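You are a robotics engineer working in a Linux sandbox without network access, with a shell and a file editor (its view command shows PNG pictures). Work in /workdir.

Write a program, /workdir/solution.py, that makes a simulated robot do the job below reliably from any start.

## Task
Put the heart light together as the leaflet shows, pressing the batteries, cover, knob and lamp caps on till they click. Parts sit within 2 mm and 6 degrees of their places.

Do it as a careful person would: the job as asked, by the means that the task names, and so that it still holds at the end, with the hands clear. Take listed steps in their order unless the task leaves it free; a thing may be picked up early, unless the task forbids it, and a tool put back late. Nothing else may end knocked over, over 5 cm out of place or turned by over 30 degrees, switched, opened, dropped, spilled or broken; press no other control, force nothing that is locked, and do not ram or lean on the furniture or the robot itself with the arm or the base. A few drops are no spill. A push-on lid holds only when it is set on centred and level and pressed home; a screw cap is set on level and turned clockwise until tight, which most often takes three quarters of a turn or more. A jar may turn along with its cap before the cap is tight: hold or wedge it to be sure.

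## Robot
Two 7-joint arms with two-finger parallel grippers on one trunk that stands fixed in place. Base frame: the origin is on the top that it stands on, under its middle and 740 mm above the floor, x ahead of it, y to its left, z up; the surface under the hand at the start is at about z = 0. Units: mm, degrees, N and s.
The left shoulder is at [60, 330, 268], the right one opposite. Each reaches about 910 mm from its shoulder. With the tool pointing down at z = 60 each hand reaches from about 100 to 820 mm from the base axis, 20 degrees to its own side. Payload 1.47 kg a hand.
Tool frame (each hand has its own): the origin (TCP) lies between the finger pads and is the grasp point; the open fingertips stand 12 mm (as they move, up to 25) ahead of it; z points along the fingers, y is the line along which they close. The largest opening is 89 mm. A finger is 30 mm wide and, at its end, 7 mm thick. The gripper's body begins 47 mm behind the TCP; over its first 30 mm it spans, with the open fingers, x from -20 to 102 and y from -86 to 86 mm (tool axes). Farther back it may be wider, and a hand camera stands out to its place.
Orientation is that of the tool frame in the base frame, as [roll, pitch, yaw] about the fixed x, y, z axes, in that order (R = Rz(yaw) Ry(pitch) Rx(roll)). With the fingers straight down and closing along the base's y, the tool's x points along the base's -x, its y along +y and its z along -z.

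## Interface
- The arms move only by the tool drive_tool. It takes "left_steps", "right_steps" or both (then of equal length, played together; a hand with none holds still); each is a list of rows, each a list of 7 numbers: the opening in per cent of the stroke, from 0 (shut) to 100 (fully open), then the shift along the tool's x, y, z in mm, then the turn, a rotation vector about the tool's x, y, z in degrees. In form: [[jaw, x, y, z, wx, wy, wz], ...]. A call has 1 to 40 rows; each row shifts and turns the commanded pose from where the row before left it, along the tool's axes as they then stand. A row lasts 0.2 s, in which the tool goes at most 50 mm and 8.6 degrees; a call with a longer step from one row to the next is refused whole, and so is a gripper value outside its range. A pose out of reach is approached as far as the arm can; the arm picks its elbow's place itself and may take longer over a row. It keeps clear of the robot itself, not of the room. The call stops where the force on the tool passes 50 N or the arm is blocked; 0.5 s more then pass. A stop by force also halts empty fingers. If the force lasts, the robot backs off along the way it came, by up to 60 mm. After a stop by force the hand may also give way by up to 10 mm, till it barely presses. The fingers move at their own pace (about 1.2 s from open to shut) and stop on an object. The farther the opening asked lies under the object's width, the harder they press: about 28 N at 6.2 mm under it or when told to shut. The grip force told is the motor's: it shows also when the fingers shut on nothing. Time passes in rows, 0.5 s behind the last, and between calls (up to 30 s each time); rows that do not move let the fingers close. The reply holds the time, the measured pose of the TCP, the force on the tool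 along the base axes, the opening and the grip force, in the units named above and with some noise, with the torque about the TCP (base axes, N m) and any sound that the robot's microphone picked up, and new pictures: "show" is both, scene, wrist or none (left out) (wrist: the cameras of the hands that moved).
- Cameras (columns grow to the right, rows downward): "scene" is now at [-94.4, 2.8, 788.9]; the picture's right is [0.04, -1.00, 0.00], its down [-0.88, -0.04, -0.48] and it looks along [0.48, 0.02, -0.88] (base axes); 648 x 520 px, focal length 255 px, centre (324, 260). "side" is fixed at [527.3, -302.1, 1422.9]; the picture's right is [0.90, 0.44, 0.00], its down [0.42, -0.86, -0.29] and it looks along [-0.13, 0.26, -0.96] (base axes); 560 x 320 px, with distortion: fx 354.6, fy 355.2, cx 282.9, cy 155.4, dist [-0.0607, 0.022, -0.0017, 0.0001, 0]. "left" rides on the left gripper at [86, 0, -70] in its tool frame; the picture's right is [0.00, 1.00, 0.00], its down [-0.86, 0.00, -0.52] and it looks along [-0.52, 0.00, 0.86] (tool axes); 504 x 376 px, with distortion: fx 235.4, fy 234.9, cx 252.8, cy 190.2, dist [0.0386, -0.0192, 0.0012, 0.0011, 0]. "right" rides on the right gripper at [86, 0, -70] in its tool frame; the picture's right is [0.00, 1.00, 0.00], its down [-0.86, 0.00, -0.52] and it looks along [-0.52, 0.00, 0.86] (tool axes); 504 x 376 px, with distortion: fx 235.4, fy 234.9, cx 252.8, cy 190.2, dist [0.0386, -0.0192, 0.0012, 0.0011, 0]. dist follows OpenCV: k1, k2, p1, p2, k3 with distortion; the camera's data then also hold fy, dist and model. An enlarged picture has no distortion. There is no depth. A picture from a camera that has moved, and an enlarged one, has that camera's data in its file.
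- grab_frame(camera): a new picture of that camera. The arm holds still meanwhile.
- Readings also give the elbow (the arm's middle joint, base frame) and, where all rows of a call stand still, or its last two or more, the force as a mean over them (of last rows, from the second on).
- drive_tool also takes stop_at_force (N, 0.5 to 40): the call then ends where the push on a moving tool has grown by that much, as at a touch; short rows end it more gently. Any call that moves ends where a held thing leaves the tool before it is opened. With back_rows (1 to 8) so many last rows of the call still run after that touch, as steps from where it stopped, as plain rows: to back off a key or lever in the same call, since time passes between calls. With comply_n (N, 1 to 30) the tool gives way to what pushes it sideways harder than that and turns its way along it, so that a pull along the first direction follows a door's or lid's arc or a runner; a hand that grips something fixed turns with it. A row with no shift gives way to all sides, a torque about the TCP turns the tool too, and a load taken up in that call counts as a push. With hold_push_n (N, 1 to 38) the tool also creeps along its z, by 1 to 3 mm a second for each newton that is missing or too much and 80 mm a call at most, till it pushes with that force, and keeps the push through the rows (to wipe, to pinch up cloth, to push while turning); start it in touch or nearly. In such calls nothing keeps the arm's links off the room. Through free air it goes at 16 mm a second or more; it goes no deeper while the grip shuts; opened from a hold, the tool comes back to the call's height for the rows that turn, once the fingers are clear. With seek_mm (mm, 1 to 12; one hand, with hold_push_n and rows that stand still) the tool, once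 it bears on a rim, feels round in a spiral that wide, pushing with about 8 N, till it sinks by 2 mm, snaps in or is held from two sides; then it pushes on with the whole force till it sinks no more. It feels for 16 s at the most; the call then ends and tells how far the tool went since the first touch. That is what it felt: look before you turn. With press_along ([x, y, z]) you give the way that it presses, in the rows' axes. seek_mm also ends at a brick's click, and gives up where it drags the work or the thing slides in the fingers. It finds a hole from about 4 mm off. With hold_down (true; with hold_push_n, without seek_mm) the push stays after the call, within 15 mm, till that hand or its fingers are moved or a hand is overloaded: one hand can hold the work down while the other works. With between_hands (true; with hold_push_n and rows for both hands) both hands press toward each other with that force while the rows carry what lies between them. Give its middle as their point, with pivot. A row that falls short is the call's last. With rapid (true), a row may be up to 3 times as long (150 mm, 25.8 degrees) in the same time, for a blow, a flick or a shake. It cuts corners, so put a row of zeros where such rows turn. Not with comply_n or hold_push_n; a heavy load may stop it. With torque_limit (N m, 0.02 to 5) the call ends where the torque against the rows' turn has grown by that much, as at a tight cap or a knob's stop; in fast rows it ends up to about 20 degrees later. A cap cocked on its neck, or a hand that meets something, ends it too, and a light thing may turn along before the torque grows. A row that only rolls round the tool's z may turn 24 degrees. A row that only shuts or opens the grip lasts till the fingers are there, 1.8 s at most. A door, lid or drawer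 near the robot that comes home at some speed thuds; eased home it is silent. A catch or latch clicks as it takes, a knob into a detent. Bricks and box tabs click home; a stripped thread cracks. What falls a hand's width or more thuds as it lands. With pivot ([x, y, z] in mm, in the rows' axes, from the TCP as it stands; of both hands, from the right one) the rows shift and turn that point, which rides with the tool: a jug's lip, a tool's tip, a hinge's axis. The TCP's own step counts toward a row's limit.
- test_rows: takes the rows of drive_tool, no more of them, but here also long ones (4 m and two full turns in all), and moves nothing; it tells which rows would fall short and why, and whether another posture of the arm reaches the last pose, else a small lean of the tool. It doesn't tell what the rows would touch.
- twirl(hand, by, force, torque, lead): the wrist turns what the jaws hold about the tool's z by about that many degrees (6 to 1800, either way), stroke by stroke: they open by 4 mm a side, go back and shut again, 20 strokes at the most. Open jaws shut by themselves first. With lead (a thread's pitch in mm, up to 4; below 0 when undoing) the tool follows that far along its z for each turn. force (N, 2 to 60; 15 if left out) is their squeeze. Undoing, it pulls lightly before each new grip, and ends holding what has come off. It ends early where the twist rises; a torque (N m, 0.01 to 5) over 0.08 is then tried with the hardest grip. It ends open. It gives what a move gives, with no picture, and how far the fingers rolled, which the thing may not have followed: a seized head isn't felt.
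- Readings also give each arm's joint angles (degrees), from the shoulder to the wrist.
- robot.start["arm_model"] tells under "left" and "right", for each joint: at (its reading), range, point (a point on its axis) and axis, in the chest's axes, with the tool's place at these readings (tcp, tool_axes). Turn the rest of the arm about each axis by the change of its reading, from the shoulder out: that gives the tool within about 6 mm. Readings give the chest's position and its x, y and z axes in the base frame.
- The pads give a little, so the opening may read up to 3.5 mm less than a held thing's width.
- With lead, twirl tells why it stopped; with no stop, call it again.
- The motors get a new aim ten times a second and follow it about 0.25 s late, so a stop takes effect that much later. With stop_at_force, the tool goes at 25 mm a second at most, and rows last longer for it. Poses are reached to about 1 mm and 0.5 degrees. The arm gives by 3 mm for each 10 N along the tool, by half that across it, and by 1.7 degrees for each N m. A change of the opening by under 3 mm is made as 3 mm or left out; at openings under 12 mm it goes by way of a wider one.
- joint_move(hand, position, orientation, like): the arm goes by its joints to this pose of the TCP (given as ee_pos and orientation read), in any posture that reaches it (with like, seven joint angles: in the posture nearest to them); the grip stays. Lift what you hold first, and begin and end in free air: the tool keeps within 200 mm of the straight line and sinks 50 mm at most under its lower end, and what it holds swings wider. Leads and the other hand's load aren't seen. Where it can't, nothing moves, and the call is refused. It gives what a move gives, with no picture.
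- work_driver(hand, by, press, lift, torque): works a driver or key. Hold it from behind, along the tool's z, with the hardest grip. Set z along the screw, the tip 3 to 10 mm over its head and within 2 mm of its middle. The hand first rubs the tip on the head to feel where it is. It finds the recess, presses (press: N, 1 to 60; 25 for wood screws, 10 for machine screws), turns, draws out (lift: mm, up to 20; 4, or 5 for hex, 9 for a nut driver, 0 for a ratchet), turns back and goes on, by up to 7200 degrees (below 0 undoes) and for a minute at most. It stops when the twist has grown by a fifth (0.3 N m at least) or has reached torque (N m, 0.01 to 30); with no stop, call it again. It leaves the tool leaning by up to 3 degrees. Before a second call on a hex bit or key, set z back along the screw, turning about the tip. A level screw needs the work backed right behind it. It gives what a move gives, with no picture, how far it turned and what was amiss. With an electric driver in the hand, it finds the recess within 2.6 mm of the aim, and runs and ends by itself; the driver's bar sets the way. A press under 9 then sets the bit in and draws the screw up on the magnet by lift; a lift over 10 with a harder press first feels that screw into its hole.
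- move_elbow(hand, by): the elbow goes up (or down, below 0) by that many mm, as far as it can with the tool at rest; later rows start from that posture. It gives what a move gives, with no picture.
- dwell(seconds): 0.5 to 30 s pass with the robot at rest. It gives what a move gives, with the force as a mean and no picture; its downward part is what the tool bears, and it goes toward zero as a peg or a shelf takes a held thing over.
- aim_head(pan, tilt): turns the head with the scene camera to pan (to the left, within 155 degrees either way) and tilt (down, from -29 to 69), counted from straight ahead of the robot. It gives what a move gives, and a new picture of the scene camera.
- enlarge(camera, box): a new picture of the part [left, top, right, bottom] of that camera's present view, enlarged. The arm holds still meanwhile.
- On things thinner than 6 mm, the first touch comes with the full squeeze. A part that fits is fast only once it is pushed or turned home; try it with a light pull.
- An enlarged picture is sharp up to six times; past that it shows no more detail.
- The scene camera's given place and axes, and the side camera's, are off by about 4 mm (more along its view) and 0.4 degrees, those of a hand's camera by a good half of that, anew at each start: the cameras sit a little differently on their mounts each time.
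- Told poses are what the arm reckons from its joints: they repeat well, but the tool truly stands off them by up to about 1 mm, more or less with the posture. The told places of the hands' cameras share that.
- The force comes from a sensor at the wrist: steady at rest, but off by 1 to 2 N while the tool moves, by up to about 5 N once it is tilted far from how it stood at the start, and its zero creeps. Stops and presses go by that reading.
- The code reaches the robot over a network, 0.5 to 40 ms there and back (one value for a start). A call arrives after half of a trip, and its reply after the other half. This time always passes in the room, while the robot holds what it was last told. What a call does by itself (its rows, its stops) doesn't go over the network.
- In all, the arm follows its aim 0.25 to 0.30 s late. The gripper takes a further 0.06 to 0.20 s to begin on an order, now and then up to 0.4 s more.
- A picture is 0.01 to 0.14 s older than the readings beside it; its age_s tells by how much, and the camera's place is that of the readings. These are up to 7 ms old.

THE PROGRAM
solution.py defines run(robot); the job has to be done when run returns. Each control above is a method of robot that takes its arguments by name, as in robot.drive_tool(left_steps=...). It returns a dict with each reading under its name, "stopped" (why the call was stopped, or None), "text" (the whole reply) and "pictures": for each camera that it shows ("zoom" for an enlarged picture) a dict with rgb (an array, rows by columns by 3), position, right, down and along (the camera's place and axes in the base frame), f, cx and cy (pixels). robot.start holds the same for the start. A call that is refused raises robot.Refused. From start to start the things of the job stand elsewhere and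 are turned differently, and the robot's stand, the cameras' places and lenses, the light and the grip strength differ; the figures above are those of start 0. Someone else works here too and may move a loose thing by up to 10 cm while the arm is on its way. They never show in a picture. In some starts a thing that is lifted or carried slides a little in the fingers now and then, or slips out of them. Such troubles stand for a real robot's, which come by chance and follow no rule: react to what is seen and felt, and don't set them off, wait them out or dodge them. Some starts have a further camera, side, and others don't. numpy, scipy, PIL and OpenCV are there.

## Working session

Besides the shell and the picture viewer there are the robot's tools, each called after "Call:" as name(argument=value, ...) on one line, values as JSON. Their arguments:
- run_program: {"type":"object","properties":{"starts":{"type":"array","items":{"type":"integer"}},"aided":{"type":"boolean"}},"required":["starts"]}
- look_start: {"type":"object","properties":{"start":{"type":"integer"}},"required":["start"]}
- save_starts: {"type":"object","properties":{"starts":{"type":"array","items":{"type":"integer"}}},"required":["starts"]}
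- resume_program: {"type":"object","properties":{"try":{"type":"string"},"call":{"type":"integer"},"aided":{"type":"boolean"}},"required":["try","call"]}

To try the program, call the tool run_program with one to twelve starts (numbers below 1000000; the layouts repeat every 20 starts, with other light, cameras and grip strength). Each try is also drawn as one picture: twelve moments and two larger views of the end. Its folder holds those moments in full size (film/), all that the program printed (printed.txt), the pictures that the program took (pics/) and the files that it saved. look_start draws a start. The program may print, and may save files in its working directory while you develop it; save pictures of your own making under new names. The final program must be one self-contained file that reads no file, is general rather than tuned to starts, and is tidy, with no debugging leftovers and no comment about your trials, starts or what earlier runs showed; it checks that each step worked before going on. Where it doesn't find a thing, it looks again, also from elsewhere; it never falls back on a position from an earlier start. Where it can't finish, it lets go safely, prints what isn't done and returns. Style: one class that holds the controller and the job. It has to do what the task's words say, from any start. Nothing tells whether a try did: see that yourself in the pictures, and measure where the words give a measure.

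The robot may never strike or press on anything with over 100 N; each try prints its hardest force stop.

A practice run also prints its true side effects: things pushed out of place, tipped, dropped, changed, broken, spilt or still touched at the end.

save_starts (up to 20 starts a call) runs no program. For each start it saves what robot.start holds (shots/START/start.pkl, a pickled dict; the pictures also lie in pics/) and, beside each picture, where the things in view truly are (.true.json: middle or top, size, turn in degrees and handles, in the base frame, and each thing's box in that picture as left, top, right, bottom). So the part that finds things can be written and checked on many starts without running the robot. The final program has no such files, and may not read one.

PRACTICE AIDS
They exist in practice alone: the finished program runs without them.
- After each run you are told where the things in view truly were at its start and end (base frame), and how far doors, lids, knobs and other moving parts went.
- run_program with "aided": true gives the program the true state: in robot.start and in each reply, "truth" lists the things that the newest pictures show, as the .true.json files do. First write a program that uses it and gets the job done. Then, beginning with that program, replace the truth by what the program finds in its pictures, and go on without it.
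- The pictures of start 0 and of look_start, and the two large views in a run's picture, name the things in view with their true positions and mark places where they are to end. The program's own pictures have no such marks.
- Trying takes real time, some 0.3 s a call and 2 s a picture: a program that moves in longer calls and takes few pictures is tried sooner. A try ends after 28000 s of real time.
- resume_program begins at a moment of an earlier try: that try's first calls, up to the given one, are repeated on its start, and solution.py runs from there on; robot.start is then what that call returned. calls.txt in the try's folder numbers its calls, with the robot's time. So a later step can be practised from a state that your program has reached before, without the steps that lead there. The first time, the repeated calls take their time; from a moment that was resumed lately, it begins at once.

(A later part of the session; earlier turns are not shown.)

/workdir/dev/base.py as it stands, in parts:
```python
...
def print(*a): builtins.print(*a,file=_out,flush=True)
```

```bash
cd /workdir && cat > solution.py <<'E'
def run(robot):
    print('\n'.join(l[:240] for l in robot.start['text'].split('\n') if not l.startswith(('chest', 'head'))))
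E
python3 - <<'E'
import re
for s,p in ((117,'Etdddtde'),(123,'Ettdddtde'),(118,'tttttddtdE')):
    L=[l.split() for l in open(f'runs/029_start{s}/calls.txt')]
    seq=''.join({'drive_tool':'d','test_rows':'t','enlarge':'E','move_elbow':'e','joint_move':'J'}[l[3]] for l in L)
    for m in re.finditer(p,seq): print(s,[' '.join(l) for l in L[m.start():m.end()]])
E
```

```text
117 ['677 917.4 s enlarge', '678 917.7 s test_rows', '679 918.8 s drive_tool', '680 921.6 s drive_tool', '681 922.7 s drive_tool', '682 922.7 s test_rows', '683 924.7 s drive_tool', '684 925.8 s move_elbow']
123 ['644 920.7 s enlarge', '645 921.0 s test_rows', '646 921.1 s test_rows', '647 922.3 s drive_tool', '648 925.1 s drive_tool', '649 926.1 s drive_tool', '650 926.1 s test_rows', '651 928.1 s drive_tool', '652 929.2 s move_elbow']
118 ['215 308.8 s test_rows', '216 308.9 s test_rows', '217 309.0 s test_rows', '218 309.0 s test_rows', '219 309.0 s test_rows', '220 314.2 s drive_tool', '221 314.9 s drive_tool', '222 315.0 s test_rows', '223 316.7 s drive_tool', '224 316.7 s enlarge']
```

Call:
resume_program(try="027_start101", call=463)

```text
start 101: the program ran to its end; ended at 645 s after 0 calls; force stops 1, the hardest at 55 N; side effects: mq cap9 is still touched; picture: runs/030_start101/film.png
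truly, at the start (base frame, mm): lamp board middle [354.0, -84.0, 21.0], turned -90.0 degrees; red card heart middle [419.0, 185.0, 17.0], turned -90.0 degrees; silver card heart middle [418.0, -325.0, 17.0], turned -90.0 degrees; orange battery middle [369.0, 312.0, 11.0], turned 1.0 degrees; orange battery middle [243.0, 411.0, 5.0], turned -140.0 degrees; pink battery cover middle [373.0, -507.0, 21.0], turned -136.0 degrees; black knob middle [468.0, -494.0, 14.0], turned -95.0 degrees; red lamp cap middle [274.0, 174.0, 16.0], turned 151.0 degrees; red lamp cap middle [286.0, -505.0, 16.0], turned 146.0 degrees; white lamp cap middle [269.0, -381.0, 16.0], turned 41.0 degrees; white lamp cap middle [234.0, -430.0, 16.0], turned 162.0 degrees; white lamp cap middle [265.0, 280.0, 16.0], turned -90.0 degrees; white lamp cap middle [136.0, 105.0, 10.0], turned -13.0 degrees; yellow lamp cap middle [443.0, 327.0, 16.0], turned 3.0 degrees; yellow lamp cap middle [290.0, -440.0, 16.0], turned 84.0 degrees; yellow lamp cap middle [124.0, 175.0, 10.0], turned -131.0 degrees
truly, at the end (base frame, mm): lamp board middle [354.0, -83.0, 21.0], turned -90.0 degrees; red card heart middle [354.0, -83.0, 25.0], turned -90.0 degrees; silver card heart middle [353.0, -84.0, 30.0], turned -90.0 degrees; orange battery middle [373.0, -83.0, 31.0], turned -90.0 degrees; orange battery middle [347.0, -83.0, 31.0], turned -90.0 degrees; pink battery cover middle [360.0, -83.0, 37.0], turned -90.0 degrees; black knob middle [276.0, -171.0, 33.0], turned -62.0 degrees; red lamp cap middle [404.0, -83.0, 43.0], turned 50.0 degrees; red lamp cap middle [276.0, -83.0, 43.0], turned -134.0 degrees; white lamp cap middle [316.0, -119.0, 43.0], turned 80.0 degrees; white lamp cap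 middle [406.0, -162.0, 43.0], turned -81.0 degrees; white lamp cap middle [265.0, 280.0, 16.0], turned -90.0 degrees; white lamp cap middle [316.0, -47.0, 43.0], turned -130.0 degrees; yellow lamp cap middle [443.0, 327.0, 16.0], turned 3.0 degrees; yellow lamp cap middle [290.0, -440.0, 16.0], turned 84.0 degrees; yellow lamp cap middle [124.0, 175.0, 10.0], turned -131.0 degrees
t: 645.2
left_ee_pos: [353.3, 573.4, 352.4]
left_orientation: [-179.8, -0.2, 39.6]
left_ft_force: [0.1, -0.3, 0.9]
left_mean force: [-0.06, -0.51, 0.82]
left_wrist_torque: [0.05, 0.03, 0.02]
left_gripper_width: 38.4
left_grasp_force: 0.0
left_joint angles: [-172.4, 24.9, 143.1, 115.0, -14.9, 85.4, 14.1]
left_elbow: [-20.0, 372.0, 551.0]
right_ee_pos: [317.2, -46.2, 76.9]
right_orientation: [179.6, 0.0, -11.5]
right_ft_force: [-2.7, -2.0, 4.9]
right_mean force: [-10.63, -8.45, 48.36]
right_wrist_torque: [-0.07, 0.04, -0.01]
right_gripper_width: 0.0
right_grasp_force: 22.0
right_joint angles: [-36.0, -5.4, 84.7, 145.7, 9.0, 35.5, 52.8]
right_elbow: [72.0, -274.2, 559.9]
right joints allow a turn about the tool's z of: [160.0, -230.0]
heard: snap
stops so far: 1, the hardest at 55 N
stopped in row 6 (right hand): the force on the tool passed its limit at 55 N (the readings are from after the stop); the commanded pose is now the measured one
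```

Call:
resume_program(try="027_start101", call=462)

```text
start 101: the program ran to its end; ended at 644 s after 0 calls; force stops 0; side effects: mq cap9 is still touched; picture: runs/031_start101/film.png
truly, at the start (base frame, mm): lamp board middle [354.0, -84.0, 21.0], turned -90.0 degrees; red card heart middle [419.0, 185.0, 17.0], turned -90.0 degrees; silver card heart middle [418.0, -325.0, 17.0], turned -90.0 degrees; orange battery middle [369.0, 312.0, 11.0], turned 1.0 degrees; orange battery middle [243.0, 411.0, 5.0], turned -140.0 degrees; pink battery cover middle [373.0, -507.0, 21.0], turned -136.0 degrees; black knob middle [468.0, -494.0, 14.0], turned -95.0 degrees; red lamp cap middle [274.0, 174.0, 16.0], turned 151.0 degrees; red lamp cap middle [286.0, -505.0, 16.0], turned 146.0 degrees; white lamp cap middle [269.0, -381.0, 16.0], turned 41.0 degrees; white lamp cap middle [234.0, -430.0, 16.0], turned 162.0 degrees; white lamp cap middle [265.0, 280.0, 16.0], turned -90.0 degrees; white lamp cap middle [136.0, 105.0, 10.0], turned -13.0 degrees; yellow lamp cap middle [443.0, 327.0, 16.0], turned 3.0 degrees; yellow lamp cap middle [290.0, -440.0, 16.0], turned 84.0 degrees; yellow lamp cap middle [124.0, 175.0, 10.0], turned -131.0 degrees
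truly, at the end (base frame, mm): lamp board middle [354.0, -83.0, 21.0], turned -90.0 degrees; red card heart middle [353.0, -83.0, 25.0], turned -90.0 degrees; silver card heart middle [353.0, -84.0, 30.0], turned -90.0 degrees; orange battery middle [373.0, -83.0, 31.0], turned -90.0 degrees; orange battery middle [347.0, -83.0, 31.0], turned -90.0 degrees; pink battery cover middle [360.0, -83.0, 37.0], turned -90.0 degrees; black knob middle [276.0, -171.0, 33.0], turned -62.0 degrees; red lamp cap middle [404.0, -83.0, 43.0], turned 50.0 degrees; red lamp cap middle [276.0, -83.0, 43.0], turned -134.0 degrees; white lamp cap middle [316.0, -119.0, 43.0], turned 80.0 degrees; white lamp cap middle [406.0, -162.0, 43.0], turned -81.0 degrees; white lamp cap middle [265.0, 280.0, 16.0], turned -90.0 degrees; white lamp cap middle [317.0, -47.0, 43.0], turned -131.0 degrees; yellow lamp cap middle [443.0, 327.0, 16.0], turned 3.0 degrees; yellow lamp cap middle [290.0, -440.0, 16.0], turned 84.0 degrees; yellow lamp cap middle [124.0, 175.0, 10.0], turned -131.0 degrees
t: 643.7
left_ee_pos: [353.3, 573.5, 352.5]
left_orientation: [-179.8, -0.2, 39.6]
left_ft_force: [0.1, -0.3, 0.8]
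left_mean force: [0.04, -0.37, 0.74]
left_wrist_torque: [0.05, 0.03, 0.01]
left_gripper_width: 38.4
left_grasp_force: 0.0
left_joint angles: [-172.4, 24.9, 143.1, 115.0, -14.9, 85.3, 14.1]
left_elbow: [-20.0, 372.0, 551.0]
right_ee_pos: [318.2, -45.6, 77.2]
right_orientation: [-180.0, -0.3, -11.6]
right_ft_force: [-1.5, -2.4, 20.4]
right_mean force: [-1.97, -2.33, 20.64]
right_wrist_torque: [-0.06, 0.02, -0.01]
right_gripper_width: 0.0
right_grasp_force: 22.0
right_joint angles: [-35.9, -6.2, 84.7, 145.9, 10.3, 35.0, 51.8]
right_elbow: [69.0, -272.2, 559.9]
right joints allow a turn about the tool's z of: [160.0, -230.0]
```

Call:
resume_program(try="029_start117", call=680)

```text
start 117: the program ran to its end; ended at 922 s after 0 calls; force stops 0; side effects: none; picture: runs/032_start117/film.png
truly, at the start (base frame, mm): lamp board middle [375.0, -9.0, 21.0], turned -94.0 degrees; red card heart middle [369.0, 235.0, 17.0], turned -90.0 degrees; silver card heart middle [368.0, -275.0, 17.0], turned -90.0 degrees; orange battery middle [388.0, 374.0, 11.0], turned -56.0 degrees; orange battery middle [428.0, 388.0, 11.0], turned 94.0 degrees; pink battery cover middle [293.0, -415.0, 21.0], turned -91.0 degrees; black knob middle [418.0, -451.0, 14.0], turned 39.0 degrees; red lamp cap middle [91.0, 218.0, 10.0], turned 114.0 degrees; red lamp cap middle [229.0, -478.0, 13.0], turned -97.0 degrees; white lamp cap middle [215.0, -205.0, 16.0], turned -90.0 degrees; white lamp cap middle [231.0, -407.0, 16.0], turned -129.0 degrees; white lamp cap middle [212.0, 348.0, 16.0], turned 52.0 degrees; white lamp cap middle [135.0, 151.0, 10.0], turned 45.0 degrees; yellow lamp cap middle [259.0, 415.0, 16.0], turned 3.0 degrees; yellow lamp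 cap middle [215.0, -315.0, 16.0], turned -90.0 degrees; yellow lamp cap middle [167.0, 216.0, 10.0], turned 89.0 degrees
truly, at the end (base frame, mm): lamp board middle [375.0, -9.0, 21.0], turned -94.0 degrees; red card heart middle [374.0, -8.0, 25.0], turned -94.0 degrees; silver card heart middle [374.0, -9.0, 30.0], turned -94.0 degrees; orange battery middle [394.0, -10.0, 31.0], turned -94.0 degrees; orange battery middle [368.0, -8.0, 31.0], turned -94.0 degrees; pink battery cover middle [381.0, -9.0, 37.0], turned -94.0 degrees; black knob middle [291.0, -91.0, 33.0], turned 98.0 degrees; red lamp cap middle [297.0, -3.0, 43.0], turned 81.0 degrees; red lamp cap middle [425.0, -12.0, 43.0], turned 162.0 degrees; white lamp cap middle [335.0, -42.0, 43.0], turned -130.0 degrees; white lamp cap middle [422.0, -91.0, 43.0], turned -48.0 degrees; white lamp cap middle [432.0, 67.0, 43.0], turned 51.0 degrees; white lamp cap middle [339.0, 30.0, 43.0], turned 87.0 degrees; yellow lamp cap middle [382.0, 63.0, 43.0], turned -57.0 degrees; yellow lamp cap middle [372.0, -81.0, 43.0], turned -70.0 degrees; yellow lamp cap middle [448.0, -54.0, 43.0], turned 45.0 degrees
t: 921.6
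left_ee_pos: [350.8, 573.6, 349.9]
left_orientation: [179.8, -0.2, 39.8]
left_ft_force: [-0.6, 0.3, 0.1]
left_wrist_torque: [-0.03, -0.09, 0.02]
left_gripper_width: 0.0
left_grasp_force: 22.3
left_joint angles: [-29.3, -19.5, -8.8, 116.3, -2.8, 82.8, 2.5]
left_elbow: [12.9, 313.0, 561.9]
right_ee_pos: [192.5, -412.2, 42.8]
right_orientation: [179.9, 18.0, -11.5]
right_ft_force: [-0.4, -0.4, 0.0]
right_wrist_torque: [0.05, -0.04, -0.02]
right_gripper_width: 36.7
right_grasp_force: 0.1
right_joint angles: [-175.4, 32.4, 140.4, 174.6, -31.0, 54.5, 7.7]
right_elbow: [-59.9, -373.1, 536.9]
right joints allow a turn about the tool's z of: [160.0, 0.0]
```

Call:
resume_program(try="029_start123", call=648)

```text
start 123: the program ran to its end; ended at 925 s after 0 calls; force stops 0; side effects: none; picture: runs/033_start123/film.png
truly, at the start (base frame, mm): lamp board middle [359.0, 28.0, 21.0], turned -9.0 degrees; red card heart middle [369.0, 285.0, 17.0], turned -90.0 degrees; silver card heart middle [368.0, -225.0, 17.0], turned -90.0 degrees; orange battery middle [315.0, 447.0, 13.0], turned 9.0 degrees; orange battery middle [408.0, 470.0, 11.0], turned 129.0 degrees; pink battery cover middle [311.0, -380.0, 21.0], turned -63.0 degrees; black knob middle [396.0, -427.0, 8.0], turned 135.0 degrees; red lamp cap middle [86.0, 228.0, 10.0], turned 35.0 degrees; red lamp cap middle [466.0, -468.0, 10.0], turned 13.0 degrees; white lamp cap middle [215.0, -155.0, 16.0], turned -90.0 degrees; white lamp cap middle [244.0, -292.0, 16.0], turned -128.0 degrees; white lamp cap middle [215.0, 380.0, 16.0], turned -90.0 degrees; white lamp cap middle [238.0, 267.0, 16.0], turned 44.0 degrees; yellow lamp cap middle [201.0, 428.0, 16.0], turned -57.0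 degrees; yellow lamp cap middle [232.0, -249.0, 16.0], turned 41.0 degrees; yellow lamp cap middle [135.0, 249.0, 10.0], turned -23.0 degrees
truly, at the end (base frame, mm): lamp board middle [358.0, 28.0, 21.0], turned -10.0 degrees; red card heart middle [358.0, 27.0, 25.0], turned -10.0 degrees; silver card heart middle [358.0, 28.0, 30.0], turned -9.0 degrees; orange battery middle [357.0, 21.0, 31.0], turned -9.0 degrees; orange battery middle [362.0, 47.0, 31.0], turned -9.0 degrees; pink battery cover middle [359.0, 34.0, 37.0], turned -10.0 degrees; black knob middle [432.0, -63.0, 33.0], turned 95.0 degrees; red lamp cap middle [367.0, 77.0, 43.0], turned -4.0 degrees; red lamp cap middle [346.0, -49.0, 43.0], turned 67.0 degrees; white lamp cap middle [445.0, 66.0, 43.0], turned -50.0 degrees; white lamp cap middle [317.0, -4.0, 43.0], turned -141.0 degrees; white lamp cap middle [388.0, -15.0, 43.0], turned -78.0 degrees; white lamp cap middle [289.0, 92.0, 43.0], turned 23.0 degrees; yellow lamp cap middle [201.0, 428.0, 16.0], turned -57.0 degrees; yellow lamp cap middle [288.0, 42.0, 43.0], turned 61.0 degrees; yellow lamp cap middle [410.0, 96.0, 43.0], turned 32.0 degrees
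t: 925.1
left_ee_pos: [205.1, 437.2, 58.7]
left_orientation: [-179.9, 18.0, 63.7]
left_ft_force: [0.3, 0.0, 0.0]
left_wrist_torque: [0.01, 0.07, -0.01]
left_gripper_width: 36.8
left_grasp_force: 0.1
left_joint angles: [-174.2, 41.5, 120.2, 169.5, -33.3, 58.8, 46.5]
left_elbow: [-108.8, 393.0, 505.0]
right_ee_pos: [349.1, -573.7, 351.8]
right_orientation: [179.8, -0.2, -40.1]
right_ft_force: [-0.6, 0.4, 0.0]
right_wrist_torque: [-0.06, -0.06, 0.0]
right_gripper_width: 0.0
right_grasp_force: 22.2
right_joint angles: [-168.5, 27.2, 140.5, 115.6, -17.2, 86.1, 16.5]
right_elbow: [-29.0, -382.0, 547.1]
left joints allow a turn about the tool's z of: [0.0, -130.0]
```

Call:
resume_program(try="029_start118", call=220)

```text
start 118: the program ran to its end; ended at 314 s after 0 calls; force stops 0; side effects: none; picture: runs/034_start118/film.png
truly, at the start (base frame, mm): lamp board middle [381.0, 27.0, 21.0], turned -90.0 degrees; red card heart middle [419.0, 285.0, 17.0], turned -90.0 degrees; silver card heart middle [418.0, -225.0, 17.0], turned -90.0 degrees; orange battery middle [335.0, 490.0, 9.0], turned 98.0 degrees; orange battery middle [315.0, 421.0, 11.0], turned 174.0 degrees; pink battery cover middle [331.0, -401.0, 21.0], turned -124.0 degrees; black knob middle [511.0, -366.0, 14.0], turned 109.0 degrees; red lamp cap middle [73.0, 208.0, 10.0], turned 40.0 degrees; red lamp cap middle [403.0, -427.0, 13.0], turned -160.0 degrees; white lamp cap middle [456.0, -354.0, 16.0], turned 84.0 degrees; white lamp cap middle [260.0, -288.0, 16.0], turned 7.0 degrees; white lamp cap middle [265.0, 380.0, 16.0], turned -90.0 degrees; white lamp cap middle [216.0, 292.0, 10.0], turned -66.0 degrees; yellow lamp cap middle [223.0, 427.0, 14.0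], turned 97.0 degrees; yellow lamp cap middle [302.0, -216.0, 16.0], turned -101.0 degrees; yellow lamp cap middle [173.0, 239.0, 10.0], turned -49.0 degrees
truly, at the end (base frame, mm): lamp board middle [381.0, 27.0, 21.0], turned -90.0 degrees; red card heart middle [380.0, 28.0, 25.0], turned -90.0 degrees; silver card heart middle [380.0, 27.0, 30.0], turned -90.0 degrees; orange battery middle [374.0, 27.0, 31.0], turned -90.0 degrees; orange battery middle [400.0, 27.0, 31.0], turned -90.0 degrees; pink battery cover middle [387.0, 27.0, 37.0], turned -90.0 degrees; black knob middle [302.0, -61.0, 33.0], turned 174.0 degrees; red lamp cap middle [73.0, 208.0, 10.0], turned 40.0 degrees; red lamp cap middle [403.0, -427.0, 13.0], turned -160.0 degrees; white lamp cap middle [456.0, -354.0, 16.0], turned 84.0 degrees; white lamp cap middle [260.0, -288.0, 16.0], turned 6.0 degrees; white lamp cap middle [265.0, 380.0, 16.0], turned -90.0 degrees; white lamp cap middle [216.0, 292.0, 10.0], turned -66.0 degrees; yellow lamp cap middle [223.0, 427.0, 14.0], turned 97.0 degrees; yellow lamp cap middle [302.0, -216.0, 16.0], turned -101.0 degrees; yellow lamp cap middle [173.0, 239.0, 10.0], turned -49.0 degrees
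t: 314.2
left_ee_pos: [350.8, 573.7, 351.4]
left_orientation: [-179.8, 0.0, 39.9]
left_ft_force: [-0.2, 0.5, -0.2]
left_wrist_torque: [-0.08, -0.04, 0.01]
left_gripper_width: 41.6
left_grasp_force: 0.1
left_joint angles: [-173.5, 24.9, 143.7, 115.4, -14.7, 85.4, 14.0]
left_elbow: [-20.9, 369.9, 552.1]
right_ee_pos: [75.4, 188.5, 102.6]
right_orientation: [-179.8, 0.1, -164.2]
right_ft_force: [-0.8, -0.1, 0.2]
right_wrist_torque: [0.02, -0.11, -0.02]
right_gripper_width: 36.8
right_grasp_force: 0.1
right_joint angles: [-64.4, -20.7, 150.9, 115.1, 13.3, 47.5, -116.8]
right_elbow: [19.8, -187.1, 526.0]
right joints allow a turn about the tool's z of: [60.0, -60.0]
stops so far: 1
stopped in row 21 (right hand): the arm was blocked (arm near the robot's body); the commanded pose is now the measured one
```

```bash
cd /workdir && cp solution.py dev/show_start.py && cp main.py solution.py && cmp solution.py runs/029_start112/solution.py && echo restored
```

```text
restored
```

```bash
cd /workdir && for d in runs/027_start1* runs/029_start1*; do cmp -s solution.py $d/solution.py && echo -n "same " || echo -n "DIFFERS($d) "; done; echo; python3 -m py_compile solution.py && echo compiles; grep -nE "open\(|truth|pickle|import os|imwrite|savez" solution.py; grep -c "^class " solution.py; for r in 027 029; do echo == $r; cat runs/${r}_start*/printed.txt | sed -E 's/^[a-z ]+: //' | sort | uniq -c; done
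```

```text
same same same same same same same same same same same same same same same same same same same same same same same same 
compiles
1
== 027
     12 The heart light is put together.
     23 it is not where it was seen; looking again.
      4 it is nowhere to be seen; looking again.
      8 neither hand can get at it; looking again.
      1 the arm was stopped on its way; looking again.
      2 the fingers met something on their way down; looking again.
== 029
     12 The heart light is put together.
     16 it is not where it was seen; looking again.
      1 the arm was stopped on its way; looking again.
      2 the fingers met something on their way down; looking again.
```

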